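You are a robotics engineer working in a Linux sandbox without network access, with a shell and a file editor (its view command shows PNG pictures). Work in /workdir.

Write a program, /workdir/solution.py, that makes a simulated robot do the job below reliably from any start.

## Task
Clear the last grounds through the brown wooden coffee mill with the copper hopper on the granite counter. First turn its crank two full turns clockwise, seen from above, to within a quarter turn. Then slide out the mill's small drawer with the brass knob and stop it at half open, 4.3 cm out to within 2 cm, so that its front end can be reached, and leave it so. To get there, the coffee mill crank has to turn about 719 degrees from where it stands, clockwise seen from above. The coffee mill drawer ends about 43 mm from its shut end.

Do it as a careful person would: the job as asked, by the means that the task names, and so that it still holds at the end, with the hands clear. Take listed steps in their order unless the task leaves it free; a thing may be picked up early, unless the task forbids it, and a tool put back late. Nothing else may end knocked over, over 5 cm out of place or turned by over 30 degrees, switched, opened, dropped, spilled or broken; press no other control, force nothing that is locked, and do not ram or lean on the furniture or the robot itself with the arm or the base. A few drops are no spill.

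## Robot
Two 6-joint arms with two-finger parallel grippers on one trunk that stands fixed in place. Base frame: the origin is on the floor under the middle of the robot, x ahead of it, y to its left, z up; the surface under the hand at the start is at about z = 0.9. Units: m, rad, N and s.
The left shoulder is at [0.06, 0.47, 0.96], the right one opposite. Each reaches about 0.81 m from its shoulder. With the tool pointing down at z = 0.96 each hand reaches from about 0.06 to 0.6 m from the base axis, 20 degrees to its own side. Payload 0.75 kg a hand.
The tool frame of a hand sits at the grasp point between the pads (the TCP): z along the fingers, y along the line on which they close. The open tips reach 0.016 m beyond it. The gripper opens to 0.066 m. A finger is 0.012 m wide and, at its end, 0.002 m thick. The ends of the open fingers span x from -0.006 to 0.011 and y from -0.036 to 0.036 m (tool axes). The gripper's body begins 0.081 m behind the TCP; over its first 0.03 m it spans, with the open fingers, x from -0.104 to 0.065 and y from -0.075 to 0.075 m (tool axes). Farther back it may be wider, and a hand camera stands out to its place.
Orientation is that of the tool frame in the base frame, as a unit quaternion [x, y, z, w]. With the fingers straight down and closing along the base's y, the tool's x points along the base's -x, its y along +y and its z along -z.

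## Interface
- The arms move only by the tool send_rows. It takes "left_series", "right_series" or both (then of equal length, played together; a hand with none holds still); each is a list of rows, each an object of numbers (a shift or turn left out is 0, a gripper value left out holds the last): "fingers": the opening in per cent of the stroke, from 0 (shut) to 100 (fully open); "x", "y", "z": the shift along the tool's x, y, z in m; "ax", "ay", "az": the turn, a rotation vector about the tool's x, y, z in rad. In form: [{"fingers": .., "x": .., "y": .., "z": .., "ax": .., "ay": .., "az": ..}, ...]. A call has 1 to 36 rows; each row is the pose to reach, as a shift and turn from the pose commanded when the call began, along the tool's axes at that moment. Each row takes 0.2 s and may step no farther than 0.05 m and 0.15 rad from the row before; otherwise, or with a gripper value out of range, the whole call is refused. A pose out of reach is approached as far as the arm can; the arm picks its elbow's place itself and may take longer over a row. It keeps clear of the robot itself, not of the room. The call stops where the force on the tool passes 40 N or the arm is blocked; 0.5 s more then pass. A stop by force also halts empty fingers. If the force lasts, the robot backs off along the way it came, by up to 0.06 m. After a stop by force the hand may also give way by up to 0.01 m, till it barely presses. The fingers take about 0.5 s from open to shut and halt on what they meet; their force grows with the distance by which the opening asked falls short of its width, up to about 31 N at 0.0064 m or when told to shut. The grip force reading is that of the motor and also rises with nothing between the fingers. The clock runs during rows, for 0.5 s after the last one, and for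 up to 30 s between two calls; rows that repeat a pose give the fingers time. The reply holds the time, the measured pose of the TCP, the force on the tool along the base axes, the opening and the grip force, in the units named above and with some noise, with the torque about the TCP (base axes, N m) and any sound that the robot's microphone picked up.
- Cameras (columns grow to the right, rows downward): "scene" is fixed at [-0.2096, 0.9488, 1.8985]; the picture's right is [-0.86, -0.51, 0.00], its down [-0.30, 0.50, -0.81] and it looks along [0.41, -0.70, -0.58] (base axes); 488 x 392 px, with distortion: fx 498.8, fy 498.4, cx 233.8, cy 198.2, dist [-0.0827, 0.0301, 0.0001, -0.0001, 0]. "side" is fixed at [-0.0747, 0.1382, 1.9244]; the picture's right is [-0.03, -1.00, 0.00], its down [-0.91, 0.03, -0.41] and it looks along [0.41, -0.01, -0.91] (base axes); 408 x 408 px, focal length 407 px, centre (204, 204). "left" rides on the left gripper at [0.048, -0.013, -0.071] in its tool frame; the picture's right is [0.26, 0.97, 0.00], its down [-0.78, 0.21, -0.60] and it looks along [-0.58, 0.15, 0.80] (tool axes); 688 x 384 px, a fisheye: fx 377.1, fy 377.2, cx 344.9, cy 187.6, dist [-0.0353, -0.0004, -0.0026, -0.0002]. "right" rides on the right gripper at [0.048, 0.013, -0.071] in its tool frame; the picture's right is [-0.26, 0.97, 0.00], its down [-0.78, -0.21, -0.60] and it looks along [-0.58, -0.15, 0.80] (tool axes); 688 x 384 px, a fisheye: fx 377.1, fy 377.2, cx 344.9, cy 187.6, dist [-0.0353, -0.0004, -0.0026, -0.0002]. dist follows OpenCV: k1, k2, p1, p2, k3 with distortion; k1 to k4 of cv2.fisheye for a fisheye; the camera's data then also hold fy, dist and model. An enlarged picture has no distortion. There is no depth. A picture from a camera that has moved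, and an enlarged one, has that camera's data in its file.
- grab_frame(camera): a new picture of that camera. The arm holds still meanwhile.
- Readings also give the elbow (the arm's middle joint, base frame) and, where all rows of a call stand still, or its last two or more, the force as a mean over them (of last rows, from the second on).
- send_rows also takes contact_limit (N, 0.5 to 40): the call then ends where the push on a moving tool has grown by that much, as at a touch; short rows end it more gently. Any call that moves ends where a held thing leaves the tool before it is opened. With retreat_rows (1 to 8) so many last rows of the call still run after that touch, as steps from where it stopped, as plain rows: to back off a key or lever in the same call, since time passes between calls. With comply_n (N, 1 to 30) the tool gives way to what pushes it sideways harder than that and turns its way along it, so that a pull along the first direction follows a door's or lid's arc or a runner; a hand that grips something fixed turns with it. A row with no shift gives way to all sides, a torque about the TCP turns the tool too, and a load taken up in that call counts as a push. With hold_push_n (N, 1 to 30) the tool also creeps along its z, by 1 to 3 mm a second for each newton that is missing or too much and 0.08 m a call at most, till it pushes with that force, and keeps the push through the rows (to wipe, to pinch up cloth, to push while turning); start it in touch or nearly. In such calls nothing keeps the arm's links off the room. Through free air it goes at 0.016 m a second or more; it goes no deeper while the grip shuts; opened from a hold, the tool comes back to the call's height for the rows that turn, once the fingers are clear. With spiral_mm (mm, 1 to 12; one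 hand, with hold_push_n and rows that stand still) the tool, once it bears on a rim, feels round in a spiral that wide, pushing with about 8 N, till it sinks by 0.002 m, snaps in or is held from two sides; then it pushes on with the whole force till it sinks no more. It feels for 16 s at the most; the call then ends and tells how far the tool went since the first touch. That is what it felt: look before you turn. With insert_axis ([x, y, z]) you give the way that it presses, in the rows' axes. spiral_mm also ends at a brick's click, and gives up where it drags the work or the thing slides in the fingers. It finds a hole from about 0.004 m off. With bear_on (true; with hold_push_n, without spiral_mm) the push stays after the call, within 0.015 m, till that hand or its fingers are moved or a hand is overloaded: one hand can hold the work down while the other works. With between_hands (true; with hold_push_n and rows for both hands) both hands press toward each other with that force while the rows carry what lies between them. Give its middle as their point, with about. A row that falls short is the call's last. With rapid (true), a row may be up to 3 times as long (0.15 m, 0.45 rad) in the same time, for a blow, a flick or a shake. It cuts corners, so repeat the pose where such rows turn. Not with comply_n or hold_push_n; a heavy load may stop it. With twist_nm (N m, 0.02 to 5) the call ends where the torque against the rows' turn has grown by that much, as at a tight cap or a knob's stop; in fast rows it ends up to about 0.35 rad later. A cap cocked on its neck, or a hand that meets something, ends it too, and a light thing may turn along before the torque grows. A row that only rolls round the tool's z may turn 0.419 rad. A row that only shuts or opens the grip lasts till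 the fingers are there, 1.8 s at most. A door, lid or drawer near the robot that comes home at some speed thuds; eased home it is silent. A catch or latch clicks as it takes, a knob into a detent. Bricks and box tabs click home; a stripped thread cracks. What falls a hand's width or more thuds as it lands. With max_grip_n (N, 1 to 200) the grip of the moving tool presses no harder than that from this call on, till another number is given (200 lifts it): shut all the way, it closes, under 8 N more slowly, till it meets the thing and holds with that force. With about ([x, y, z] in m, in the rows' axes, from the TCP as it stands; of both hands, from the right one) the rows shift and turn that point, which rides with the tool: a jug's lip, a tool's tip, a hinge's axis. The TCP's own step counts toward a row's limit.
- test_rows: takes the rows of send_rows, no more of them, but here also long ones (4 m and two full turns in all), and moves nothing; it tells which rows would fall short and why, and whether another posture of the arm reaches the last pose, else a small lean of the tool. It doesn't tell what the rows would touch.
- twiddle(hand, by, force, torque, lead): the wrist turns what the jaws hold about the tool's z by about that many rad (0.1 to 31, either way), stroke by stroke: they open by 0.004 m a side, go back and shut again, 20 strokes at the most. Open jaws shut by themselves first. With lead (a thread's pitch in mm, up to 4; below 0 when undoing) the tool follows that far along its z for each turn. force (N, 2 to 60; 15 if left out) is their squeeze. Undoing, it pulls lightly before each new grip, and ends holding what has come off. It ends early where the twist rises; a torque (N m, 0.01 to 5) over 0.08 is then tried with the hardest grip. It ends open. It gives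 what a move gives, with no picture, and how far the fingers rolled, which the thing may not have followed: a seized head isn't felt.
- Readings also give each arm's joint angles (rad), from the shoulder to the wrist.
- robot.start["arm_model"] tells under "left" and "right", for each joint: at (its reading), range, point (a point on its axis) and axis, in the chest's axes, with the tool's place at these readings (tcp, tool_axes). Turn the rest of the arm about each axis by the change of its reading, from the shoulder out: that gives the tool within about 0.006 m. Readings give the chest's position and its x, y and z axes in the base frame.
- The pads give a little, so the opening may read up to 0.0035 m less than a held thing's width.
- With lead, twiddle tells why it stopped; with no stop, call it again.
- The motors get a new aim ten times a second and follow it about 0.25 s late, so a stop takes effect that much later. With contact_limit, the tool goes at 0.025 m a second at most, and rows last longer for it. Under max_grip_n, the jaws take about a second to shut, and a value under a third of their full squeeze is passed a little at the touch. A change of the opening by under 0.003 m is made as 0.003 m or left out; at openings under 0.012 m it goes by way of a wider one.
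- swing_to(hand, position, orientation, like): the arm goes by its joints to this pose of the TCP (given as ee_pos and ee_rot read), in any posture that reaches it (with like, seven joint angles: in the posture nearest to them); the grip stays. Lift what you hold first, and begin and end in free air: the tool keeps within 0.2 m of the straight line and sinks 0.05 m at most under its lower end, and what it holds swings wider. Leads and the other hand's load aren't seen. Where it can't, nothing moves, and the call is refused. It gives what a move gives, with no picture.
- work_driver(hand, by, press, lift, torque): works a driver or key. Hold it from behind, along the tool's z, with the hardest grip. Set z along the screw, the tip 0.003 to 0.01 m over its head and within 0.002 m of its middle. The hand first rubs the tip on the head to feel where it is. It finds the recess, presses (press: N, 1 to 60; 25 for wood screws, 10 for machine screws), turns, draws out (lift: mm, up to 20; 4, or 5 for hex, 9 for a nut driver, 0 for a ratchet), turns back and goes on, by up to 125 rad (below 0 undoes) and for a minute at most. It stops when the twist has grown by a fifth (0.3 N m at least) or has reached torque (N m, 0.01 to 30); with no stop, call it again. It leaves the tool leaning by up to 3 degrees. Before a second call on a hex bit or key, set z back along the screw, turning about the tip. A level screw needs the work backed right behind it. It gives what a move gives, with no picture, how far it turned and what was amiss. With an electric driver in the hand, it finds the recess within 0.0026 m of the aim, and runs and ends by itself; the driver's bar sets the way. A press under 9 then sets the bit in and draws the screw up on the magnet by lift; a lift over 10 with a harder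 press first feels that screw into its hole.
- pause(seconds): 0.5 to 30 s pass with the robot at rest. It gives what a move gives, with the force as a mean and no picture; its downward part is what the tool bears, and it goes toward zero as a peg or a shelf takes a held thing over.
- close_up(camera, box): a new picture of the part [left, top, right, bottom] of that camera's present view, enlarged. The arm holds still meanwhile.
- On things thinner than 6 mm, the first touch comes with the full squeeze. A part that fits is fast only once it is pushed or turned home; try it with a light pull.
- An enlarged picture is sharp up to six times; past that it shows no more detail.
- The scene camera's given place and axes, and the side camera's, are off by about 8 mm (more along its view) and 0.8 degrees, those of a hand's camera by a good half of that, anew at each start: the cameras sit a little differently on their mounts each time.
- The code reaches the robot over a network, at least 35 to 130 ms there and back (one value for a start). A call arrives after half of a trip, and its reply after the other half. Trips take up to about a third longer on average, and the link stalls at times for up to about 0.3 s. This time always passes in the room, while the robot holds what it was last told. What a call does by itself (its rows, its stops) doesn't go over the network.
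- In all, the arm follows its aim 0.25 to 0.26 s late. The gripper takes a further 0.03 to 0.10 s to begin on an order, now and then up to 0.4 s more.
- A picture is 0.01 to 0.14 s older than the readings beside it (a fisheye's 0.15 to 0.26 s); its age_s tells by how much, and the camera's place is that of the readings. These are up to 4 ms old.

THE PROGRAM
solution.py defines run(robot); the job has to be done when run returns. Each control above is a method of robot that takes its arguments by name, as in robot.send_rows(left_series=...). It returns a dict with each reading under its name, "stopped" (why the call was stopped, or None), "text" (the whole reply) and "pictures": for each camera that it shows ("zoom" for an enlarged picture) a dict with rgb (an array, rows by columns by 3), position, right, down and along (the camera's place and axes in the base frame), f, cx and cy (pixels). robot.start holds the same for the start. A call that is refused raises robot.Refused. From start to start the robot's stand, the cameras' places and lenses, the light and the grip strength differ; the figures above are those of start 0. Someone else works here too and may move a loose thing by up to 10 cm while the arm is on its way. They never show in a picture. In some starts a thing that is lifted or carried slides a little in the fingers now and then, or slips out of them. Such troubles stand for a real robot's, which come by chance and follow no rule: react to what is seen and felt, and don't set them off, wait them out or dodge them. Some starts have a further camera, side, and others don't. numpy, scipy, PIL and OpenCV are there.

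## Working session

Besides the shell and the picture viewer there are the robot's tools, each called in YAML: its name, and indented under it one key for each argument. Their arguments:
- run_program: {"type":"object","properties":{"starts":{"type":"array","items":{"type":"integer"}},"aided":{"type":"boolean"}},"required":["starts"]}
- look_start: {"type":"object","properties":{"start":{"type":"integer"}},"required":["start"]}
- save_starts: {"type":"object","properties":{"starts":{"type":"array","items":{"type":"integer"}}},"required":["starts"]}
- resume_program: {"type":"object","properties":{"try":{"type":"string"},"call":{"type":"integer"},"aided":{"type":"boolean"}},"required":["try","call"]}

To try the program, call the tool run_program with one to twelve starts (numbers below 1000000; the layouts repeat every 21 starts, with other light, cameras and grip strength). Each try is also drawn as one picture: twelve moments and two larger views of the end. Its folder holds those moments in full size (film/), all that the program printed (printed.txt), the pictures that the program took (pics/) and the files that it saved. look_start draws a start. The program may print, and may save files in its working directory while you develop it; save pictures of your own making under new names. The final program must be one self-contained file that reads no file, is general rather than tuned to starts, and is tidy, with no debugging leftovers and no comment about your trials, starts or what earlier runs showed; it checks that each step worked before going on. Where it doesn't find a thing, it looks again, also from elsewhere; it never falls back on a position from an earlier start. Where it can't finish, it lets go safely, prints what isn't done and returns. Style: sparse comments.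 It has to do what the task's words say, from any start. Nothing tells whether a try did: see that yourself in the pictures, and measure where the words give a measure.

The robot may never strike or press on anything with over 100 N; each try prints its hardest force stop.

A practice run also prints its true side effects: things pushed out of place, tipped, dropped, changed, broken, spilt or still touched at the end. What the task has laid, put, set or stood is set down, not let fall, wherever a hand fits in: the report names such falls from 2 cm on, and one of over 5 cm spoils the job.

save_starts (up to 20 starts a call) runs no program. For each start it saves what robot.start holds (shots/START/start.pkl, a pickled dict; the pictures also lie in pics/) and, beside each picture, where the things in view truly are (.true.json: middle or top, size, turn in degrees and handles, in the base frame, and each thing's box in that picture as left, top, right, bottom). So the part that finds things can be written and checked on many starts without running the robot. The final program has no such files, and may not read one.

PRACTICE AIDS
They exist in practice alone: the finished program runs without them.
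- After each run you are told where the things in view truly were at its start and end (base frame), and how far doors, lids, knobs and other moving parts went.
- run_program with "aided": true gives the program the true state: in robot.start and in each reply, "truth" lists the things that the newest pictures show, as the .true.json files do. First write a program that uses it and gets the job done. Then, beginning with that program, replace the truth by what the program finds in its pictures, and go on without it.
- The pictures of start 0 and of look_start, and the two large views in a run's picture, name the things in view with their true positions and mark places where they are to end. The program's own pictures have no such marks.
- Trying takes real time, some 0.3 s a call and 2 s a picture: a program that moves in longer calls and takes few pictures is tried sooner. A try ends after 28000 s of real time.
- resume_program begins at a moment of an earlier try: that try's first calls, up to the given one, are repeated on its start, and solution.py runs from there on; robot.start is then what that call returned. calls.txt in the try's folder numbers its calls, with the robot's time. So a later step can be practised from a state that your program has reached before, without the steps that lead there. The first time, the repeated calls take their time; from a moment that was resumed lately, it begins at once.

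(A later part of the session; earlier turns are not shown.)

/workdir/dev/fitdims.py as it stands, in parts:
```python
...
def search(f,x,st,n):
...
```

```bash
cd /workdir && cat dev/dbg.py; cat dev/t_mill.py; cat dev/t_knob.py; cat dev/model0.py; cat mont.py
```

```text
np.set_printoptions(precision=1,suppress=True,linewidth=200)
import pickle as _pk
_S={'truth':{},'log':[]}
_read=Arm.read
def _r(self,reply):
    _read(self,reply)
    for t in reply.get('truth',[]):_S['truth'][t['name']]=t
    _S['rep']=reply
    if reply['stopped'] or 'out of reach' in reply['text']:print('!!',self.side,[l for l in reply['text'].split('\n') if 'stop' in l or 'reach' in l])
    if 'sound' in reply['text'] or 'hear' in reply['text']:print('SOUND',[l for l in reply['text'].split('\n') if 'sound' in l or 'hear' in l])
Arm.read=_r
_play=Arm.play
def _p(self,poses,fingers=None):
    ok=_play(self,poses,fingers);r=_S['rep'];T=_S['truth']
    print('  play',self.side[0],r['time_s'],len(poses),fingers,'tcp',self.tcp*1000,'err',(self.tcp-self.aim)*1000,'F',r[self.side+'_wrist_force'],'op',self.opening,'q',r[self.side+'_joint angles'],T.get('coffee mill crank',{}).get('now'),T.get('coffee mill drawer',{}).get('now'))
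    return ok
Arm.play=_p
_fk=find_knob
def find_knob(view,solid,material,guess,doubt):
    k=_fk(view,solid,material,guess,doubt);t=_S['truth'].get('coffee mill crank' if material=='beech' else 'coffee mill drawer')
    _S['log'].append((view,solid,material,guess,doubt,k,t))
    print('see',material,doubt,None if k is None else (k-guess)*1000,'vs true',None if k is None or t is None else (k-t['handles'][0])*1000)
    return k
_fm=fit_mill
def fit_mill(view,spot):
    f=_fm(view,spot);print('fit',f.foot*1000,'%.1f %.1f %.2f %.2f'%(np.degrees(f.yaw),np.degrees(wrap(f.crank)),f.body_seen,f.crank_seen));return f
_co=camera_offset
def camera_offset(*a):
    o=_co(*a);print('cam',o[0]*1000,o[1]);return o
_nc=Job.note_crank
def _n(self,k):
    _nc(self,k);print('turned %.1f'%np.degrees(self.turned),_S['truth'].get('coffee mill crank',{}).get('now'),'foot',self.mill.foot*1000)
Job.note_crank=_n
_run=run
def run(robot):
    import io,contextlib
    b=io.StringIO()
    try:
        with contextlib.redirect_stdout(b):_run(robot)
    finally:
        open('dbg.txt','w').write(b.getvalue());_pk.dump(_S['log'],open('knobs.pkl','wb'))
        print('\n'.join(l for l in b.getvalue().split('\n') if l.startswith(('!!','Not','Crank','SOUND')) or ('see' in l and 'None vs' in l)))
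import sys,time;sys.path[:0]=['/workdir','/workdir/dev']
from main import *
import model0 as M0,pickle,os
np.set_printoptions(precision=3,suppress=True,linewidth=160)
for s in map(int,sys.argv[1:]):
    st=pickle.load(open(f'shots/{s}/start.pkl','rb'));t=M0.true_x(s);o=f'{s:3d}'
    for cam in('scene','side'):
        if cam not in st['pictures']:continue
        v=st['pictures'][cam]
        for i,sp in enumerate(likely_spots(v)):
            f=fit_mill(v,sp);e=(f.foot-t[:3])[:2]*1000
            if np.hypot(*e)<100:o+=f' | {cam}{i} {e[0]:4.0f} {e[1]:4.0f} yaw {np.degrees(f.yaw-t[3]):5.1f} cr {np.degrees(wrap(f.crank-t[4])):5.1f} q {f.body_seen:.2f} {f.crank_seen:.2f}'
            else:o+=f' (false{i} {f.body_seen:.2f} {f.crank_seen:.2f})'
    print(o)
import sys,time,re;sys.path[:0]=['/workdir','/workdir/dev']
from main import *
from mont import mont
import pickle
np.set_printoptions(precision=1,suppress=True,linewidth=160)
ims=[]
for r,pat in(('004_start5','[a-d]'),('005_start2','look|[ab]|k.|d[1236]')):
    off=None
    for tag,v,p,R,rep in pickle.load(open(f'runs/{r}/log.pkl','rb')):
        if not re.fullmatch(pat,tag):continue
        if off is None:off,sc=camera_offset(v,p,R);print('off',off*1000,sc)
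        v=dict(v,position=v['position']+R@off)
        T={t['name']:t for t in rep['truth']}
        if tag[0]=='d' and len(tag)>1:
            d=T['coffee mill drawer'];g=np.array(d['handles'][0]);solid=spin(DRAWER_KNOB,bearing(d['axis']));m='brass'
        else:g=np.array(T['coffee mill crank']['handles'][0]);solid=CRANK_KNOB;m='beech'
        t=time.time();k=find_knob(v,solid,m,g+np.random.randn(3)*.004,.03)
        if k is None:print(tag,None);k=g
        fw=unit(np.cross(R[:,1],UP));F=np.array([fw,np.cross(UP,fw),UP])
        print(r,tag,'seen-true',F@(k-g)*1000,'dist %.3f'%np.linalg.norm(k-v['position']),'%.1fs'%(time.time()-t))
        c=project(v,k);s=100/(np.ptp(solid[:,2])/2*377/np.linalg.norm(k-v['position']))
        A=np.array([[s,0,150-s*c[0]],[0,s,150-s*c[1]]]);im=cv2.warpAffine(np.ascontiguousarray(v['rgb'][...,::-1]),A,(300,300),flags=cv2.INTER_CUBIC);im=(255*(im/255.)**.7).astype(np.uint8)
        for u in project(v,silhouette(v,solid+k)[0]):cv2.circle(im,tuple(np.round(A@np.r_[u,1]).astype(int)),1,(255,255,0),-1)
        ims.append(im)
cv2.imwrite('pics/a.png',mont(ims[:4]+ims[4:10]+ims[-5:],5))
import numpy as np,cv2,pickle,json,glob
def project(p,X):
    d=np.asarray(X)-p['position']
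    x,y,z=d@p['right'],d@p['down'],d@p['along']
    if p.get('model')=='fisheye':
        r=np.hypot(x,y)+1e-12;t=np.arctan2(r,z);k=p['dist']
        s=t*(1+k[0]*t**2+k[1]*t**4+k[2]*t**6+k[3]*t**8)/r
    else:
        s=1/z
        if 'dist' in p:
            k=p['dist'];r2=(x*x+y*y)*s*s;s=s*(1+k[0]*r2+k[1]*r2**2+k[4]*r2**3)
    return np.stack([p['cx']+p['f']*x*s,p['cy']+p.get('fy',p['f'])*y*s],-1)
def box(u0,u1,v,z0,z1): return np.array([[a,b,c] for a in(u0,u1) for b in(-v,v) for c in(z0,z1)])
def lathe(prof,n=32):
    a=np.arange(n)*2*np.pi/n
    return np.concatenate([np.stack([r*np.cos(a),r*np.sin(a),0*a+z],1) for r,z in prof])
def rz(a):c,s=np.cos(a),np.sin(a);return np.array([[c,-s,0],[s,c,0],[0,0,1]])
D=dict(pl=.07,plv=.07,ph=.01,bd=.055,lid=.057,l0=.08,l1=.094,rim=.058,rimz=.148,mid=.048,midz=.118,bot=.022,kr=.013,k0=.178,k1=.211,k2=.216,kt=.009,fr=.064,frv=.046,frz=.074,br=.009)
def parts(x,D=D):
    P=[('brown',box(-D['pl'],D['pl'],D['plv'],0,D['ph'])),('brown',box(-D['bd'],D['bd'],D['bd'],D['ph'],D['l0'])),('brown',box(-D['lid'],D['lid'],D['lid'],D['l0'],D['l1'])),
       ('brown',box(.056,D['fr'],D['frv'],.012,D['frz'])),('brass',lathe([(.006,.080),(D['br'],.083),(D['br'],.087),(.005,.09)])[:,[2,0,1]]+[0,0,.045]),
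       ('copper',lathe([(D['bot'],D['l1']),(D['mid'],D['midz']),(D['rim'],D['rimz'])]))]
    P=[(n,q@rz(x[3]).T+x[:3]) for n,q in P]
    C=[('black',box(-.011,.095,.0075,.171,.175)),('wood',lathe([(D['kt'],D['k0']-.002),(D['kr'],D['k0']+.003),(D['kr'],D['k1']),(D['kt'],D['k2'])])+[.088,0,0])]
    return P+[(n,q@rz(x[4]).T+x[:3]) for n,q in C]
N=['bg','brown','brass','copper','black','wood']
def render(p,x,D=D):
    L=np.zeros(p['rgb'].shape[:2],np.uint8)
    for n,q in parts(x,D):
        cv2.fillConvexPoly(L,cv2.convexHull(np.round(project(p,q)*16).astype(np.int32)),N.index(n),8,4)
    return L
def overlay(p,x,D=D,s=2):
    im=cv2.resize(np.ascontiguousarray(p['rgb'][...,::-1]),None,fx=s,fy=s,interpolation=cv2.INTER_CUBIC)
    for n,q in parts(x,D):
        cv2.polylines(im,[cv2.convexHull(np.round(((project(p,q)+.5)*s-.5)*16).astype(np.int32))],True,(255,255,0),1,cv2.LINE_AA,4)
    return im
def load(f):
    p={k:(np.array(v) if isinstance(v,list) else v) for k,v in json.load(open(f+'.json')).items()};p['rgb']=cv2.imread(f+'.png')[...,::-1];return p
def true_x(s):
    T={}
    for f in glob.glob(f'/workdir/shots/{s%21}/pics/*.true.json'):
        for t in json.load(open(f))['things']: T[t['name']]=t
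    c=T['coffee mill crank'];d=T['coffee mill drawer'];p=np.array(c['pivot']);h=np.array(c['handles'][0])
    yaw=np.arctan2(d['axis'][1],d['axis'][0])%(2*np.pi)
    return np.array([p[0],p[1],.9,yaw,yaw+np.radians(89)-2*np.pi])
def feat(rgb,sig=1):
    f=np.log(cv2.GaussianBlur(rgb.astype(np.float32),(0,0),sig)+6)
    F=np.stack([f[...,0]-f[...,1],f[...,1]-f[...,2],f[...,1]],-1)
    m=F[...,2]>np.percentile(F[...,2],60)
    return F-np.median(F[m],0),np.median(F[m],0)
import pickle,numpy as np,cv2,sys
def mont(ims,n):
    h=max(i.shape[0] for i in ims);w=max(i.shape[1] for i in ims)
    R=(len(ims)+n-1)//n
    o=np.zeros((R*h,n*w,3),np.uint8)
    for k,i in enumerate(ims): o[k//n*h:k//n*h+i.shape[0],k%n*w:k%n*w+i.shape[1]]=i
    return o
if __name__=='__main__':
    for cam in ['scene','side']:
        ims=[]
        for s in range(12):
            st=pickle.load(open(f'shots/{s}/start.pkl','rb'))
            p=st['pictures'][cam]
            print(s,cam,p['position'],p['along'],p['f'],p['rgb'].shape)
            ims.append(p['rgb'][...,::-1])
        cv2.imwrite(f'pics/m_{cam}.png',mont(ims,4))
```

```bash
cd /workdir && ls runs/007_start11 && cut -c1-230 runs/007_start11/dbg.txt | head -70
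```

```text
calls.txt
dbg.txt
film
film.png
knobs.pkl
pics
printed.txt
solution.py
fit [491.   45.1 900. ] 172.8 -97.9 0.84 0.95
fit [486.   40.6 900. ] 173.4 -97.9 0.85 0.96
!! left ['left hand out of reach, approached as far as the arm can: row 24 (row 24: the arm is stretched; short by 0.009 m and 0.017 rad)']
  play l 6.6 24 None tcp [ 391.7   18.4 1175.8] err [0. 0. 0.] F [-4.7, 9.7, -5.3] op 0.066 q [1.018, 0.651, 0.0, 0.257, -0.23, 1.733, 0.339] 1.0 0.0
cam [-1.1 -1.1 -6.3] 0.68544143
see beech 0.07 [ 5.7  6.4 -0.3] vs true [-0.3 -3.3 -0.3]
  play l 8.6 5 None tcp [ 443.1  -24.3 1113. ] err [  0.2  -4.4 -12.7] F [11.3, -20.4, 8.5] op 0.066 q [1.058, 0.494, 0.0, 0.939, -0.579, 0.997, 0.747] 1.0 0.0
cam [-0.7 -1.3 -7.1] 0.77626884
see beech 0.035 [ 2.4  4.  -2. ] vs true [ 2.2  0.8 -2.3]
  play l 10.8 6 None tcp [ 483.5  -36.6 1103.7] err [-2.5 -1.5 -0. ] F [-15.6, 24.4, -11.2] op 0.066 q [1.004, 0.632, 0.0, 0.747, -0.531, 0.991, 0.665] 1.0 0.0
  play l 11.6 1 None tcp [ 485.5  -35.8 1104.2] err [-3.  -2.2  0.5] F [-15.8, 25.1, -11.4] op 0.066 q [0.998, 0.635, 0.0, 0.74, -0.525, 0.993, 0.66] 1.0 0.0
see beech 0.016 [-0.8  1.5  1.4] vs true [ 1.4  2.2 -0.8]
turned 0.0 1.0 foot [495.5  54.4 899.2]
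  play l 13.0 2 0 tcp [ 486.5  -35.1 1104.3] err [-2.  -1.5  0.6] F [1.3, -5.0, 7.3] op 0.0242 q [0.997, 0.635, 0.0, 0.738, -0.525, 0.991, 0.66] 1.2 0.0
  play l 16.0 12 None tcp [ 412.4   20.1 1109.2] err [ 0.6 -6.1  4. ] F [13.5, -14.9, 11.5] op 0.0232 q [0.74, 0.281, 0.0, 1.281, 0.642, 0.913, -0.904] 65.5 0.0
  play l 16.9 1 None tcp [ 412.3   20.5 1109.2] err [-0.1  0.4  0. ] F [-6.7, 7.7, -3.5] op 0.023 q [0.738, 0.279, 0.0, 1.283, 0.646, 0.915, -0.906] 65.8 0.0
  play l 17.9 1 100 tcp [ 412.    20.4 1109. ] err [-0.4  0.3 -0.2] F [-7.4, 7.4, -4.1] op 0.0659 q [0.74, 0.279, 0.0, 1.283, 0.642, 0.915, -0.901] 65.8 0.0
  play l 19.5 5 None tcp [ 409.7   60.2 1121.9] err [  4.9  -4.6 -12.1] F [14.3, -12.4, 5.1] op 0.0659 q [0.674, 0.187, 0.0, 1.363, 0.665, 0.977, -0.946] 65.8 0.0
  play l 22.3 11 None tcp [ 374.3   41.8 1124. ] err [-1.4  1.6 -1.2] F [-6.1, 15.8, -7.4] op 0.0659 q [1.108, 0.138, 0.0, 1.422, -0.609, 0.915, 0.845] 65.8 0.0
see beech 0.035 [-4.8  7.9 -1.6] vs true [-0.6  3.7 -2.5]
  play l 24.1 5 None tcp [ 408.8   27.9 1102.5] err [-2.3  0.1 -1. ] F [-9.0, 15.0, -6.2] op 0.0659 q [1.054, 0.243, 0.0, 1.347, -0.592, 0.866, 0.813] 65.8 0.0
  play l 24.9 1 None tcp [ 411.2   28.2 1103.8] err [-2.3  0.6 -0.8] F [-9.5, 15.6, -6.6] op 0.0659 q [1.049, 0.244, 0.0, 1.339, -0.585, 0.866, 0.803] 65.8 0.0
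see beech 0.016 [ 1.3 -0.3  1.1] vs true [ 0.7  3.3 -1.4]
turned 65.3 65.8 foot [494.9  54.4 898.9]
  play l 26.5 2 0 tcp [ 411.4   27.1 1104.5] err [-2.1 -0.5 -0.1] F [-9.7, 14.1, -2.3] op 0.0254 q [1.049, 0.248, 0.0, 1.332, -0.579, 0.869, 0.801] 65.9 0.0
  play l 29.8 12 None tcp [ 426.3  108.  1109. ] err [-9.8 -9.6  4.4] F [-14.5, 1.5, 0.0] op 0.0254 q [0.585, 0.093, 0.0, 1.539, 0.7, 0.887, -0.986] 121.4 0.0
  play l 30.6 1 None tcp [ 426.3  108.  1109.2] err [0.  0.  0.2] F [-6.5, 3.9, -0.4] op 0.0254 q [0.585, 0.093, 0.0, 1.538, 0.7, 0.89, -0.986] 121.5 0.0
  play l 31.6 1 100 tcp [ 425.9  108.1 1109. ] err [-0.4  0.1  0. ] F [-9.4, 6.5, -7.0] op 0.0655 q [0.585, 0.093, 0.0, 1.538, 0.7, 0.892, -0.984] 121.5 0.0
  play l 33.2 5 None tcp [ 417.5  147.7 1125.4] err [ 4.2 -3.6 -8.6] F [13.7, -9.6, 4.6] op 0.0655 q [0.504, 0.003, 0.0, 1.592, 0.717, 0.981, -1.018] 121.5 0.0
  play l 36.1 11 None tcp [ 384.2  124.8 1124.8] err [-0.9  1.8 -0.1] F [-4.9, 11.6, -6.8] op 0.0655 q [1.018, -0.052, 0.0, 1.656, -0.649, 0.897, 0.916] 121.5 0.0
see beech 0.035 [-2.7  0.4 -0.1] vs true [-2.1  3.  -1.2]
  play l 37.9 5 None tcp [ 422.2  109.7 1103.6] err [-2.6  1.4 -1.2] F [-9.9, 11.1, -5.3] op 0.0655 q [0.956, 0.065, 0.0, 1.585, -0.641, 0.829, 0.892] 121.5 0.0
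  play l 38.7 1 None tcp [ 425.3  107.6 1104.7] err [-2.1  0.6 -1.3] F [-9.2, 11.7, -6.4] op 0.0655 q [0.951, 0.075, 0.0, 1.569, -0.634, 0.829, 0.883] 121.5 0.0
see beech 0.016 [ 1.8 -0.8 -0.9] vs true [-0.3  2.2 -2.1]
turned 120.0 121.5 foot [494.8  54.6 898.6]
  play l 40.3 2 0 tcp [ 425.5  107.1 1105. ] err [-1.9  0.1 -1. ] F [-10.1, 14.6, -2.0] op 0.0251 q [0.951, 0.077, 0.0, 1.564, -0.627, 0.831, 0.876] 120.8 0.0
  play l 43.3 12 None tcp [ 509.9  136.4 1110.2] err [-4.4 -2.6  6.3] F [-16.9, 6.1, 0.9] op 0.0239 q [0.464, 0.243, 0.0, 1.33, 0.654, 0.913, -0.916] 181.7 0.0
  play l 44.1 1 None tcp [ 510.3  136.3 1110.4] err [ 0.4 -0.1  0.2] F [-0.2, 0.8, 2.6] op 0.0238 q [0.464, 0.246, 0.0, 1.328, 0.658, 0.916, -0.92] 182.0 0.0
  play l 45.7 1 100 tcp [ 510.1  136.  1110.7] err [ 0.2 -0.4  0.5] F [-1.6, 0.4, 2.4] op 0.0658 q [0.464, 0.246, 0.0, 1.328, 0.661, 0.916, -0.92] 182.0 0.0
  play l 47.3 5 None tcp [ 496.6  174.1 1123.4] err [  5.2  -2.8 -12.3] F [16.9, -8.4, 5.4] op 0.0658 q [0.393, 0.155, 0.0, 1.403, 0.688, 0.99, -0.958] 182.0 0.0
  play l 50.1 11 None tcp [ 467.2  149.3 1124.3] err [-1.4 -0.1 -0.3] F [-9.8, 12.6, -8.2] op 0.0658 q [0.843, 0.094, 0.0, 1.477, -0.613, 0.908, 0.866] 182.0 0.0
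see beech 0.035 [-4.4 -0.3 -1.8] vs true [-0.6  1.8 -3.2]
  play l 51.9 5 None tcp [ 504.7  141.2 1100.5] err [-3.7  0.8 -2.3] F [-13.5, 10.9, -5.8] op 0.0658 q [0.792, 0.208, 0.0, 1.401, -0.604, 0.855, 0.841] 182.0 0.0
  play l 52.7 1 None tcp [ 508.6  138.8 1103.6] err [-3.4 -0.8 -1.5] F [-12.8, 12.6, -8.3] op 0.0658 q [0.789, 0.22, 0.0, 1.377, -0.595, 0.857, 0.827] 182.0 0.0
  play l 53.6 1 None tcp [ 509.1  139.2 1103.9] err [-2.7 -2.1 -0.4] F [-4.7, 3.3, 1.1] op 0.0658 q [0.787, 0.22, 0.0, 1.375, -0.595, 0.857, 0.827] 182.0 0.0
  play l 54.4 1 None tcp [ 509.9  139.5 1104. ] err [-1.2 -3.   0.8] F [3.6, -5.0, 6.6] op 0.0658 q [0.785, 0.222, 0.0, 1.375, -0.595, 0.853, 0.827] 182.0 0.0
  play l 55.2 1 None tcp [ 509.1  140.  1099.4] err [-0.4 -3.4 -2.6] F [6.5, -7.4, 7.3] op 0.0658 q [0.785, 0.222, 0.0, 1.388, -0.595, 0.848, 0.829] 182.0 0.0
see beech 0.016 [0.8 1.2 0.4] vs true [ 0.2  3.  -2.8]
  play l 56.2 1 None tcp [ 509.4  141.3 1098.8] err [-0.2 -3.7 -6.9] F [-1.5, 1.5, -3.0] op 0.0658 q [0.782, 0.222, 0.0, 1.388, -0.592, 0.85, 0.824] 182.0 0.0
  play l 57.0 1 None tcp [ 509.5  142.5 1100.2] err [ 0.1 -2.8 -9.9] F [-7.4, 6.7, -9.4] op 0.0658 q [0.78, 0.22, 0.0, 1.381, -0.583, 0.862, 0.808] 182.0 0.0
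  play l 57.8 1 None tcp [ 509.9  142.3 1104.2] err [ 0.8 -2.1 -8.9] F [-6.6, 7.1, -8.7] op 0.0658 q [0.78, 0.22, 0.0, 1.368, -0.579, 0.871, 0.805] 182.0 0.0
see beech 0.016 [-0.4 -0.3  1.3] vs true [-0.1  2.7 -1.5]
turned 180.5 182.0 foot [494.8  54.6 898.6]
  play l 59.4 2 0 tcp [ 507.8  140.7 1104.4] err [-1.3 -3.7 -8.7] F [-4.2, 1.5, 0.0] op 0.0251 q [0.785, 0.22, 0.0, 1.365, -0.574, 0.878, 0.801] 180.9 0.0
  play l 62.6 12 None tcp [ 578.8   79.8 1109.7] err [-0.8  0.9  5.2] F [-23.6, 13.2, -0.9] op 0.0246 q [0.504, 0.646, 0.0, 0.677, 0.536, 1.112, -0.717] 243.7 0.0
  play l 64.1 1 100 tcp [ 579.7   78.4 1103.1] err [ 0.1 -0.5 -1.4] F [-27.0, 14.3, -12.6] op 0.0658 q [0.503, 0.663, 0.0, 0.663, 0.538, 1.124, -0.712] 243.9 0.0
  play l 65.8 5 None tcp [ 567.3  115.1 1109.5] err [  6.   -4.4 -18.6] F [25.2, -12.8, 8.4] op 0.0658 q [0.45, 0.529, 0.0, 0.866, 0.585, 1.114, -0.785] 224.7 0.0
  play l 68.4 10 None tcp [ 542.7   96.5 1114.3] err [  4.3   2.7 -10.3] F [-0.9, 5.2, -4.3] op 0.0659 q [0.778, 0.337, 0.0, 1.237, -0.597, 0.712, 0.735] 224.1 0.0
see beech 0.035 [-17.2  31.    0.2] vs true [-0.2  2.8 -1.3]
  play l 70.0 4 None tcp [ 562.2  107.8 1110.4] err [-1.5 -2.4  5.7] F [1.7, -4.1, 6.8] op 0.0658 q [0.731, 0.347, 0.0, 1.248, -0.583, 0.642, 0.712] 224.3 0.0
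  play l 70.8 1 None tcp [ 563.5  109.4 1103.9] err [-1.7 -3.2  4.8] F [2.9, -2.5, 6.8] op 0.0658 q [0.726, 0.349, 0.0, 1.267, -0.585, 0.623, 0.716] 224.3 0.0
see beech 0.016 [ 2.  0. -1.] vs true [ 1.8  3.8 -2.2]
turned 223.2 224.3 foot [495.   54.7 898.5]
  play l 72.2 2 0 tcp [ 563.9  110.2 1103.5] err [-1.3 -2.4  4.4] F [4.1, -4.6, 8.0] op 0.0251 q [0.724, 0.349, 0.0, 1.269, -0.586, 0.621, 0.719] 224.5 0.0
  play l 75.2 12 None tcp [ 578.4   16.3 1108.1] err [2.4 1.7 4.3] F [-22.9, 16.5, -8.5] op 0.0232 q [0.607, 0.702, 0.0, 0.661, 0.522, 0.881, -0.621] 286.2 0.0
  play l 76.8 1 100 tcp [ 577.5   13.5 1103. ] err [ 1.5 -1.1 -0.8] F [-26.4, 17.8, -10.6] op 0.0656 q [0.609, 0.721, 0.0, 0.635, 0.524, 0.906, -0.614] 286.3 0.0
  play l 78.4 5 None tcp [ 561.1   47.1 1108.1] err [  4.6  -6.2 -19.9] F [25.6, -16.2, 8.1] op 0.0656 q [0.571, 0.56, 0.0, 0.89, 0.588, 0.874, -0.7] 286.3 0.0
  play l 80.6 8 None tcp [ 534.6   34.8 1123.5] err [-0.9 -0.1 -1. ] F [-15.3, 19.4, -9.8] op 0.0656 q [0.85, 0.485, 0.0, 0.958, -0.49, 0.831, 0.607] 286.3 0.0
see beech 0.035 [ 0.7  2.4 -0.1] vs true [ 0.7  2.3 -1.6]
  play l 82.5 5 None tcp [ 575.3   17.  1103.8] err [-2.2 -2.5 -0.6] F [-20.4, 22.3, -11.0] op 0.0656 q [0.817, 0.693, 0.0, 0.667, -0.433, 0.892, 0.522] 286.3 0.0
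```

```bash
cd /workdir && cut -c1-200 runs/007_start11/dbg.txt | tail -42; grep -h turned runs/007_start1*/dbg.txt; grep -h brass runs/007_start10/dbg.txt
```

```text
  play l 195.4 5 None tcp [ 489.7  -36.3 1102.9] err [-2.6 -2.1 -1.2] F [-17.2, 25.5, -11.8] op 0.0659 q [0.997, 0.658, 0.0, 0.705, -0.536, 1.007, 0.674] 715.8 0.0
  play l 196.5 1 None tcp [ 492.7  -34.8 1105.7] err [-2.2 -2.6  0.3] F [-6.6, 9.0, -2.6] op 0.0659 q [0.991, 0.663, 0.0, 0.688, -0.527, 1.014, 0.66] 715.8 0.0
  play l 197.3 1 None tcp [ 493.3  -34.9 1101.4] err [-1.2 -3.3 -2.4] F [8.2, -13.0, 9.1] op 0.0659 q [0.99, 0.663, 0.0, 0.698, -0.527, 1.009, 0.661] 715.8 0.0
  play l 198.1 1 None tcp [ 492.7  -34.6 1100.7] err [-0.8 -3.7 -5.9] F [2.3, -6.3, 1.8] op 0.0659 q [0.99, 0.663, 0.0, 0.7, -0.527, 1.009, 0.661] 715.8 0.0
  play l 198.9 1 None tcp [ 492.9  -34.  1100.1] err [-0.2 -3.5 -9.9] F [0.1, 0.3, -0.9] op 0.0659 q [0.99, 0.663, 0.0, 0.7, -0.527, 1.012, 0.661] 715.8 0.0
see beech 0.016 [0.9 0.1 0.7] vs true [ 1.3  2.7 -1.2]
  play l 200.0 1 None tcp [ 492.   -33.3 1102.5] err [ -1.4  -2.7 -12.2] F [-11.3, 15.5, -11.5] op 0.0659 q [0.99, 0.663, 0.0, 0.689, -0.522, 1.025, 0.653] 715.8 0.0
  play l 200.8 1 None tcp [ 492.8  -31.9 1116.2] err [-1.8 -0.5 -0.8] F [-17.3, 25.3, -12.8] op 0.0659 q [0.988, 0.665, 0.0, 0.649, -0.513, 1.045, 0.635] 715.8 0.0
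  play l 201.6 1 None tcp [ 494.1  -33.9 1107.7] err [-0.8 -0.3  2. ] F [5.1, -8.1, 8.3] op 0.0659 q [0.988, 0.665, 0.0, 0.675, -0.522, 1.019, 0.656] 715.8 0.0
  play l 202.5 1 None tcp [ 494.6  -34.4 1104.6] err [ 0.6 -0.6  1.8] F [5.7, -7.9, 8.1] op 0.0659 q [0.988, 0.665, 0.0, 0.686, -0.529, 1.011, 0.665] 715.8 0.0
see beech 0.016 [-0.8 -1.  -2.5] vs true [ 0.5  1.8 -3.7]
  play l 203.6 1 None tcp [ 491.7  -36.1 1096.8] err [-0.1 -1.7 -3.7] F [8.7, -12.7, 8.9] op 0.0659 q [0.995, 0.667, 0.0, 0.707, -0.534, 1.007, 0.679] 715.8 0.0
  play l 204.4 1 None tcp [ 491.4  -35.3 1096.9] err [-1.  -1.9 -9.1] F [-10.6, 19.0, -10.0] op 0.0659 q [0.995, 0.665, 0.0, 0.705, -0.534, 1.014, 0.674] 715.8 0.0
  play l 205.2 1 None tcp [ 490.7  -34.7 1110.1] err [-2.7 -1.5 -1.4] F [-16.8, 25.8, -12.4] op 0.0659 q [0.995, 0.667, 0.0, 0.661, -0.524, 1.038, 0.654] 715.8 0.0
  play l 206.1 1 None tcp [ 492.3  -35.7 1107.8] err [-2.8 -2.2  4.1] F [4.4, -6.8, 7.6] op 0.0659 q [0.991, 0.668, 0.0, 0.67, -0.522, 1.023, 0.658] 715.8 0.0
see beech 0.016 [1.2 0.1 1.9] vs true [ 1.8  1.8 -1.7]
  play l 207.1 1 None tcp [ 494.5  -35.2 1099.2] err [-1.9 -2.4 -0.9] F [6.4, -10.7, 7.8] op 0.0659 q [0.988, 0.668, 0.0, 0.696, -0.525, 1.005, 0.665] 715.8 0.0
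  play l 207.9 1 None tcp [ 494.4  -34.4 1104.5] err [-1.1 -1.8 -0.7] F [-17.3, 25.2, -12.5] op 0.0659 q [0.988, 0.67, 0.0, 0.675, -0.524, 1.021, 0.658] 715.8 0.0
see beech 0.016 [-0.3  0.7  1.1] vs true [ 1.5  2.5 -0.6]
turned 714.8 715.8 foot [494.9  54.7 898.6]
  play l 210.1 7 None tcp [ 451.8  -20.1 1144.2] err [  3.   -6.2 -20.3] F [12.5, -19.8, 5.6] op 0.0659 q [1.044, 0.543, 0.0, 0.75, -0.539, 1.117, 0.667] 715.8 0.0
  play l 212.3 8 None tcp [ 331.8   66.2 1162.2] err [  0.7  -8.3 -11.4] F [6.2, -16.7, 6.8] op 0.0659 q [1.292, 0.143, 0.0, 1.33, -0.89, 1.312, 1.237] 715.8 0.0
  play l 215.1 11 None tcp [330.8  73.2 974.8] err [-0.3 -1.3  6.2] F [-0.9, -3.6, 5.1] op 0.0659 q [1.292, 0.243, 0.0, 1.847, -1.157, 0.969, 1.847] 715.8 0.0
see brass 0.04 [-14.3   1.4  -3.6] vs true [-14.8   4.3  -4.9]
  play l 216.9 5 None tcp [365.3  72.  944.1] err [-1.8  2.2 -0.4] F [-5.6, 13.5, 1.5] op 0.0659 q [1.21, 0.333, 0.0, 1.822, -1.216, 0.887, 1.873] 715.8 0.0
see brass 0.025 [ 9.   1.2 -0.2] vs true [-5.8  5.5 -5.2]
  play l 218.5 4 None tcp [404.9  68.6 945.1] err [-0.9  1.1  0.9] F [-7.8, 12.9, 1.5] op 0.0659 q [1.126, 0.382, 0.0, 1.738, -1.216, 0.831, 1.805] 715.8 0.0
  play l 219.3 1 None tcp [407.5  67.5 945.4] err [0.7 1.2 2. ] F [-7.1, 12.7, 1.6] op 0.0659 q [1.121, 0.387, 0.0, 1.73, -1.215, 0.827, 1.798] 715.8 0.0
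  play l 220.2 1 None tcp [407.3  67.3 945.2] err [2.2 1.  3. ] F [-2.9, 6.3, 3.6] op 0.0659 q [1.122, 0.387, 0.0, 1.73, -1.215, 0.827, 1.801] 715.8 0.0
  play l 221.0 1 None tcp [406.   66.  945.2] err [ 2.3 -0.4  3.9] F [-0.9, 2.3, 3.7] op 0.0659 q [1.126, 0.387, 0.0, 1.73, -1.216, 0.827, 1.808] 715.8 0.0
  play l 221.8 1 None tcp [406.2  65.9 945.6] err [ 2.7 -2.   5.3] F [1.6, -2.2, 4.9] op 0.0659 q [1.126, 0.387, 0.0, 1.73, -1.22, 0.827, 1.813] 715.8 0.0
see brass 0.016 [ 3.  -1.4  1.7] vs true [-2.8  4.1 -3.4]
  play l 223.4 2 0 tcp [405.8  66.7 944.7] err [ 2.3 -1.2  4.4] F [-2.2, 5.1, 3.5] op 0.0172 q [1.126, 0.387, 0.0, 1.735, -1.227, 0.829, 1.817] 715.8 0.0
  play l 224.8 4 None tcp [390.8  68.6 944.5] err [ 7.1 -1.7  4.2] F [8.2, -12.3, 5.9] op 0.0172 q [1.161, 0.37, 0.0, 1.772, -1.241, 0.859, 1.855] 715.8 0.0152
  play l 226.5 5 None tcp [371.9  71.  944.4] err [ 8.1 -1.7  4.1] F [8.7, -10.9, 4.3] op 0.0172 q [1.203, 0.347, 0.0, 1.812, -1.244, 0.888, 1.892] 715.8 0.0342
  play l 227.5 2 None tcp [362.8  71.9 944.4] err [ 7.8 -1.8  4.1] F [8.0, -11.2, 4.9] op 0.0172 q [1.222, 0.335, 0.0, 1.833, -1.244, 0.899, 1.908] 715.8 0.0432
  play l 228.4 1 None tcp [362.7  72.  944.4] err [-0.1  0.1  0. ] F [-2.9, 11.6, 1.5] op 0.0172 q [1.222, 0.335, 0.0, 1.833, -1.244, 0.899, 1.909] 715.8 0.0433
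  play l 229.4 1 100 tcp [362.1  71.5 944.4] err [-0.7 -0.4  0. ] F [-2.9, 11.0, 1.1] op 0.066 q [1.223, 0.335, 0.0, 1.833, -1.244, 0.901, 1.909] 715.8 0.0433
see brass 0.02 [-0.7  0.3 -0.1] vs true [-3.5  4.6 -3.5]
  play l 231.2 5 None tcp [314.3  74.9 947.4] err [ 1.9 -2.4 -9. ] F [4.9, -15.1, -3.8] op 0.066 q [1.337, 0.286, 0.0, 1.894, -1.203, 0.993, 1.944] 715.8 0.0433
  play l 235.6 19 None tcp [ 304.7   73.8 1171.9] err [ 0.3 -2.3 -8.1] F [-1.3, 7.5, -9.4] op 0.066 q [1.363, 0.098, 0.0, 1.37, -0.937, 1.374, 1.29] 715.8 0.0433
Crank turned 715 degrees, drawer out 44 mm.
turned 0.0 1.0 foot [433.3  68.2 895. ]
turned 64.7 66.1 foot [435.4  68.4 894. ]
turned 132.9 134.3 foot [434.6  69.  893. ]
turned 189.9 193.0 foot [434.7  69.3 892.6]
turned 241.9 243.7 foot [434.4  69.2 892.6]
turned 295.8 296.7 foot [434.4  69.2 892.4]
turned 363.6 365.4 foot [434.4  69.  892.6]
turned 430.2 431.7 foot [434.8  69.1 892.8]
turned 497.5 499.6 foot [434.6  69.2 892.6]
turned 555.1 557.7 foot [434.7  69.4 892.6]
turned 599.3 601.1 foot [434.6  69.3 892.6]
turned 655.0 655.5 foot [434.6  69.3 892.6]
turned 722.1 726.5 foot [434.6  69.1 892.6]
Crank turned 722 degrees, drawer out 43 mm.
turned 0.0 1.0 foot [495.5  54.4 899.2]
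turned 65.3 65.8 foot [494.9  54.4 898.9]
turned 120.0 121.5 foot [494.8  54.6 898.6]
turned 180.5 182.0 foot [494.8  54.6 898.6]
turned 223.2 224.3 foot [495.   54.7 898.5]
turned 285.0 286.3 foot [495.2  54.7 898.6]
turned 347.6 348.9 foot [495.1  54.7 898.6]
turned 412.5 413.7 foot [495.1  54.7 898.6]
turned 478.0 479.3 foot [494.9  54.8 898.5]
turned 536.9 538.2 foot [494.9  54.8 898.3]
turned 592.3 593.4 foot [494.9  54.8 898.5]
turned 650.7 651.5 foot [494.9  54.8 898.6]
turned 714.8 715.8 foot [494.9  54.7 898.6]
Crank turned 715 degrees, drawer out 44 mm.
see brass 0.04 [-11.1  12.6  -6.1] vs true [ -5.5  27.8 -13.5]
see brass 0.025 [12.   1.2  3.6] vs true [ 6.5 29.  -9.9]
see brass 0.016 [ 2.5 -5.1  3.8] vs true [ 9.  23.9 -6.1]
see brass 0.016 [-0.6 -0.4 -0.4] vs true [ 8.5 23.5 -6.5]
see brass 0.02 [ 0.5  0.5 -0.1] vs true [ 8.9 23.  -6.6]
```

View /workdir/runs/007_start11/film.png

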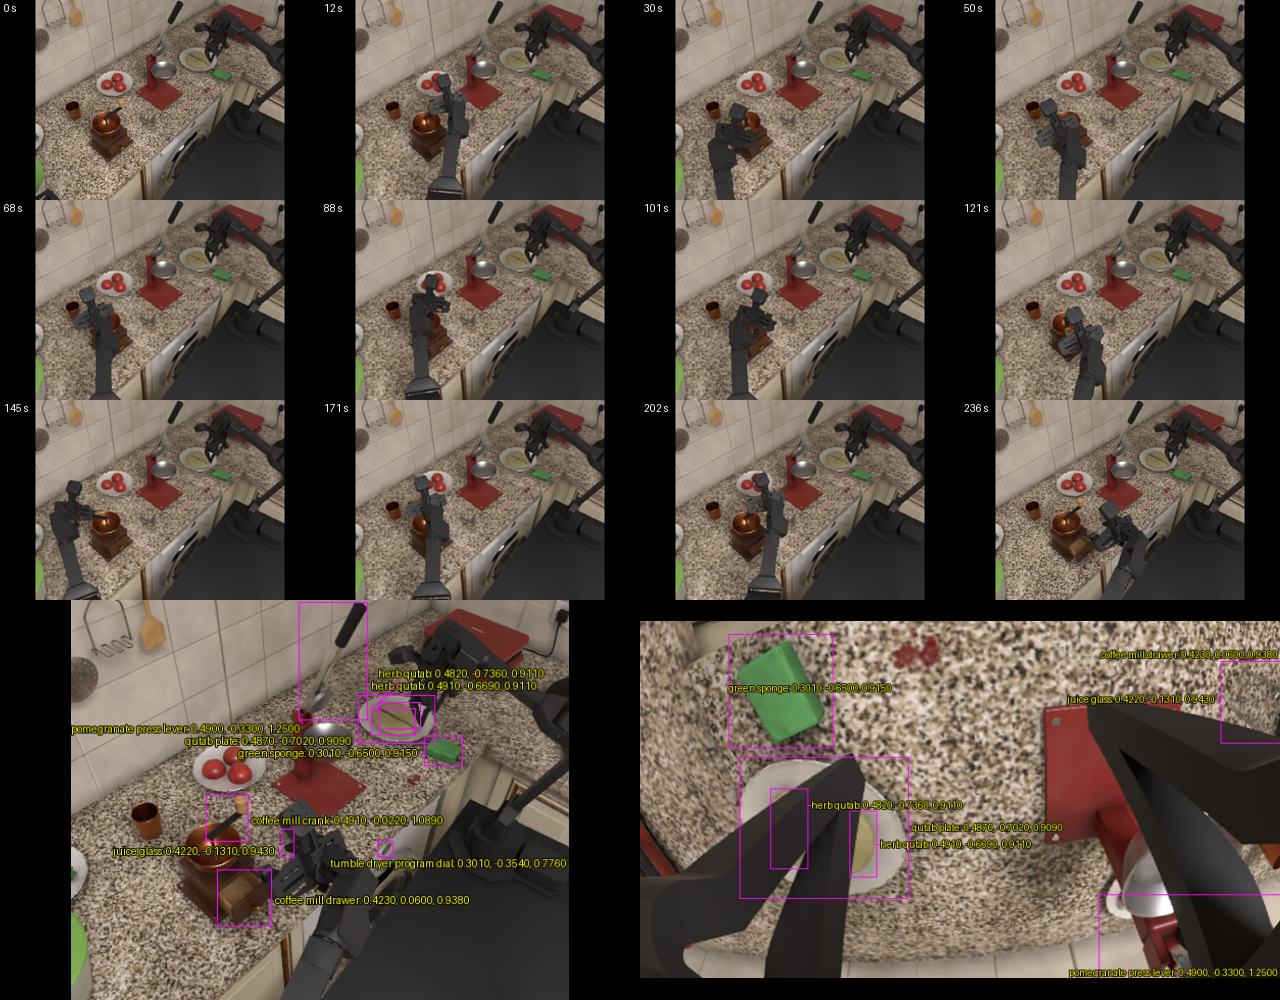

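```bash
cd /workdir && cut -c1-200 runs/007_start10/dbg.txt | head -14;  cut -c1-200 runs/007_start10/dbg.txt | tail -32; python3 - <<'E'
import re
for s in (10,11):
    prev=None
    for l in open(f'/workdir/runs/007_start{s}/dbg.txt'):
        if l.startswith('  play l'):
            w=l.split();c=float(w[-2]) if w[-2]!='None' else None;op=float(re.search(r'op ([\d.]+)',l)[1])
            if prev is not None and c is not None and op>0.05 and abs(c-prev)>1.5:print(s,prev,l[:150].rstrip(),c)
            prev=c
E
```

```text
fit [403.2  55.5 900. ] 182.0 -88.2 0.87 0.96
fit [417.6  44.1 900. ] 183.2 -89.3 0.91 0.92
  play r 3.6 10 None tcp [ 162.4 -295.1 1201.4] err [ 1.2  2.5 -0.3] F [4.3, 9.1, 10.6] op 0.066 q [1.04, -0.398, 0.0, 1.478, 0.002, 2.065, 1.047] 1.0 0.0
  play l 8.8 23 None tcp [ 335.9   22.2 1177.3] err [-0.   0.6 -4.7] F [-10.5, 20.8, -16.8] op 0.066 q [1.107, 0.346, 0.0, 0.792, -0.236, 1.503, 0.401] 1.0 0.0
cam [-0.6 -1.6  6.3] 0.6377632
see beech 0.07 [  7.3  13.9 -12.6] vs true [ -8.    8.  -12.6]
  play l 11.0 5 None tcp [ 386.8   -9.6 1097.9] err [  2.4  -4.3 -15.5] F [8.4, -15.6, 6.4] op 0.066 q [1.129, 0.332, 0.0, 1.218, -0.59, 0.948, 0.808] 1.0 0.0
cam [-0.9 -1.6  6.2] 0.655901
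see beech 0.035 [17.6  8.9 -1.7] vs true [  9.7  16.8 -14.3]
  play l 13.2 7 None tcp [ 440.   -16.6 1086.8] err [-1.4  1.5 -4.9] F [-10.6, 18.8, -6.8] op 0.066 q [1.035, 0.447, 0.0, 1.084, -0.525, 0.901, 0.705] 1.0 0.0
  play l 14.0 1 None tcp [ 442.1  -19.7 1091.5] err [-0.7 -0.  -5. ] F [-12.4, 21.0, -9.0] op 0.066 q [1.033, 0.459, 0.0, 1.051, -0.517, 0.913, 0.689] 1.0 0.0
  play l 14.8 1 None tcp [ 442.2  -19.7 1091.4] err [ 0.  -1.6 -5.3] F [2.0, -2.6, 2.9] op 0.066 q [1.033, 0.459, 0.0, 1.049, -0.515, 0.913, 0.689] 1.0 0.0
  play l 15.6 1 None tcp [ 441.9  -19.  1088.7] err [ 0.5 -2.4 -8.3] F [6.6, -11.6, 5.8] op 0.066 q [1.033, 0.459, 0.0, 1.056, -0.515, 0.913, 0.691] 1.0 0.0
  play l 16.4 1 None tcp [ 442.   -18.9 1088.5] err [  1.1  -3.2 -11.4] F [4.6, -9.0, 4.5] op 0.066 q [1.033, 0.459, 0.0, 1.056, -0.515, 0.913, 0.691] 1.0 0.0
  play l 226.2 1 None tcp [ 431.7  -17.8 1107.6] err [-1.6 -2.  -8.8] F [-10.4, 17.8, -9.0] op 0.066 q [1.052, 0.442, 0.0, 1.021, -0.518, 0.974, 0.684] 726.5 0.0
  play l 227.0 1 None tcp [ 432.9  -19.1 1108.8] err [-1.7 -2.   0.6] F [0.2, -3.6, 6.9] op 0.066 q [1.051, 0.442, 0.0, 1.021, -0.52, 0.96, 0.691] 726.5 0.0
  play l 227.8 1 None tcp [ 433.6  -19.5 1098.9] err [-1.  -2.3  0.2] F [1.0, -4.2, 7.4] op 0.066 q [1.051, 0.442, 0.0, 1.054, -0.531, 0.932, 0.71] 726.5 0.0
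see beech 0.016 [ 2.6 -2.7 -0.6] vs true [12.8 13.  -7.3]
  play l 228.7 1 None tcp [ 435.2  -19.9 1093.7] err [-1.4 -0.3 -4.9] F [-11.5, 19.8, -8.9] op 0.066 q [1.049, 0.45, 0.0, 1.054, -0.531, 0.932, 0.71] 726.5 0.0
  play l 229.5 1 None tcp [ 436.6  -21.3 1098.3] err [-0.3  0.3 -5.3] F [-12.4, 20.7, -9.5] op 0.066 q [1.049, 0.461, 0.0, 1.025, -0.525, 0.949, 0.698] 726.5 0.0
see beech 0.016 [ 0.4 -0.5  2.6] vs true [13.2 12.5 -4.6]
  play l 230.4 1 None tcp [ 436.9  -21.7 1101.3] err [ 0.6  1.1 -5.4] F [-11.4, 22.1, -9.9] op 0.066 q [1.049, 0.464, 0.0, 1.007, -0.522, 0.96, 0.693] 726.5 0.0
see beech 0.016 [-2.1  0.8 -1.4] vs true [11.1 13.3 -6.1]
turned 722.1 726.5 foot [434.6  69.1 892.6]
  play l 232.6 7 None tcp [ 396.5   -5.5 1138.6] err [  3.7  -7.4 -22.7] F [12.5, -22.0, 7.7] op 0.066 q [1.108, 0.356, 0.0, 1.044, -0.529, 1.073, 0.693] 726.5 0.0
  play l 234.6 7 None tcp [ 270.9   54.3 1153.1] err [  1.1  -7.2 -14.5] F [1.8, -19.1, 5.8] op 0.066 q [1.461, 0.246, 0.0, 1.22, -0.96, 1.595, 1.417] 726.5 0.0
  play l 237.4 11 None tcp [268.9  61.4 964.1] err [-0.9 -0.1  1.5] F [-0.9, -3.2, 6.3] op 0.066 q [1.463, 0.342, 0.0, 1.731, -1.042, 1.251, 1.963] 726.5 0.0
see brass 0.04 [-11.1  12.6  -6.1] vs true [ -5.5  27.8 -13.5]
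  play l 239.1 5 None tcp [309.3  76.1 937.2] err [ 0.1 -0.3  1.3] F [-0.8, -3.5, 5.9] op 0.066 q [1.361, 0.365, 0.0, 1.799, -1.114, 1.131, 2.007] 726.5 0.0
see brass 0.025 [12.   1.2  3.6] vs true [ 6.5 29.  -9.9]
  play l 240.8 5 None tcp [350.   83.1 935.9] err [-1.2  4.1 -3.6] F [-5.7, 13.5, 1.3] op 0.066 q [1.262, 0.38, 0.0, 1.777, -1.14, 1.065, 1.948] 726.5 0.0
  play l 241.6 1 None tcp [351.8  78.1 939.7] err [-0.6  3.2 -3.5] F [-3.5, 15.7, 0.5] op 0.066 q [1.262, 0.386, 0.0, 1.754, -1.136, 1.066, 1.93] 726.5 0.0
see brass 0.016 [ 2.5 -5.1  3.8] vs true [ 9.  23.9 -6.1]
  play l 242.5 1 None tcp [352.4  74.4 942.2] err [-1.9  3.7 -4.6] F [-5.9, 16.5, 0.3] op 0.066 q [1.26, 0.391, 0.0, 1.731, -1.121, 1.073, 1.913] 726.5 -0.0
  play l 243.3 1 None tcp [352.8  73.4 942.7] err [-2.7  3.1 -5.3] F [-7.3, 17.0, -0.9] op 0.066 q [1.26, 0.393, 0.0, 1.726, -1.117, 1.073, 1.909] 726.5 -0.0
see brass 0.016 [-0.6 -0.4 -0.4] vs true [ 8.5 23.5 -6.5]
  play l 244.8 2 0 tcp [354.3  73.3 943.4] err [-1.2  3.  -4.6] F [-4.2, 15.1, -0.2] op 0.0158 q [1.258, 0.393, 0.0, 1.726, -1.122, 1.073, 1.908] 726.5 0.0
  play l 246.2 4 None tcp [343.6  73.2 943.2] err [ 8.   3.9 -4.8] F [7.7, -6.9, 1.2] op 0.0154 q [1.286, 0.394, 0.0, 1.73, -1.117, 1.107, 1.93] 726.5 0.0106
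  play l 247.6 4 None tcp [327.2  72.7 943.1] err [11.6  4.3 -4.9] F [10.7, -12.8, 1.2] op 0.0154 q [1.328, 0.391, 0.0, 1.745, -1.121, 1.145, 1.958] 726.5 0.0273
  play l 249.0 4 None tcp [311.2  71.8 943.3] err [11.5  4.1 -4.7] F [8.8, -12.3, 3.1] op 0.0151 q [1.367, 0.384, 0.0, 1.758, -1.11, 1.173, 1.979] 726.5 0.0437
  play l 249.8 1 None tcp [311.2  71.8 943.2] err [ 0.   0.  -0.1] F [0.9, -4.6, 5.2] op 0.0151 q [1.367, 0.384, 0.0, 1.759, -1.114, 1.173, 1.984] 726.5 0.0438
  play l 250.8 1 100 tcp [310.7  71.5 943.1] err [-0.5 -0.3 -0.2] F [-1.1, -0.7, 3.8] op 0.0658 q [1.368, 0.384, 0.0, 1.761, -1.115, 1.173, 1.983] 726.5 0.0429
see brass 0.02 [ 0.5  0.5 -0.1] vs true [ 8.9 23.  -6.6]
  play l 252.5 5 None tcp [262.5  69.  942.9] err [  1.7   0.6 -12.2] F [2.1, -11.0, -3.1] op 0.066 q [1.484, 0.38, 0.0, 1.766, -1.063, 1.271, 2.009] 726.5 0.0429
  play l 256.9 19 None tcp [ 252.2   64.1 1162.6] err [ -0.3  -4.3 -17.4] F [0.6, 3.8, -8.6] op 0.066 q [1.508, 0.227, 0.0, 1.229, -0.991, 1.669, 1.424] 726.5 0.0429
Crank turned 722 degrees, drawer out 43 mm.
10 250.3   play l 84.9 5 None tcp [ 505.2  128.5 1119.1] err [  6.6  -4.1 -17.7] F [18.6, -10.7, 7.0] op 0.066 q [0.476, 0.272, 0.0, 1.243, 0.628, 1.005, -0.87 243.7
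10 616.3   play l 186.6 5 None tcp [ 506.6  120.9 1116.4] err [  6.2  -4.3 -17.9] F [19.1, -11.3, 5.3] op 0.066 q [0.489, 0.297, 0.0, 1.215, 0.62, 1.012, -0.85 599.3
10 599.1   play l 191.1 5 None tcp [ 504.7  114.9 1095.9] err [-1.8 -1.3  4. ] F [1.8, -2.6, 6.6] op 0.066 q [0.817, 0.255, 0.0, 1.354, -0.583, 0.829, 0.796] 6 601.1
11 243.9   play l 65.8 5 None tcp [ 567.3  115.1 1109.5] err [  6.   -4.4 -18.6] F [25.2, -12.8, 8.4] op 0.0658 q [0.45, 0.529, 0.0, 0.866, 0.585, 1.114, -0.78 224.7
11 600.2   play l 149.5 5 None tcp [ 563.3  120.3 1117. ] err [  4.9  -4.9 -18.2] F [24.3, -12.5, 8.9] op 0.0656 q [0.443, 0.49, 0.0, 0.913, 0.597, 1.094, -0.8 593.4
```

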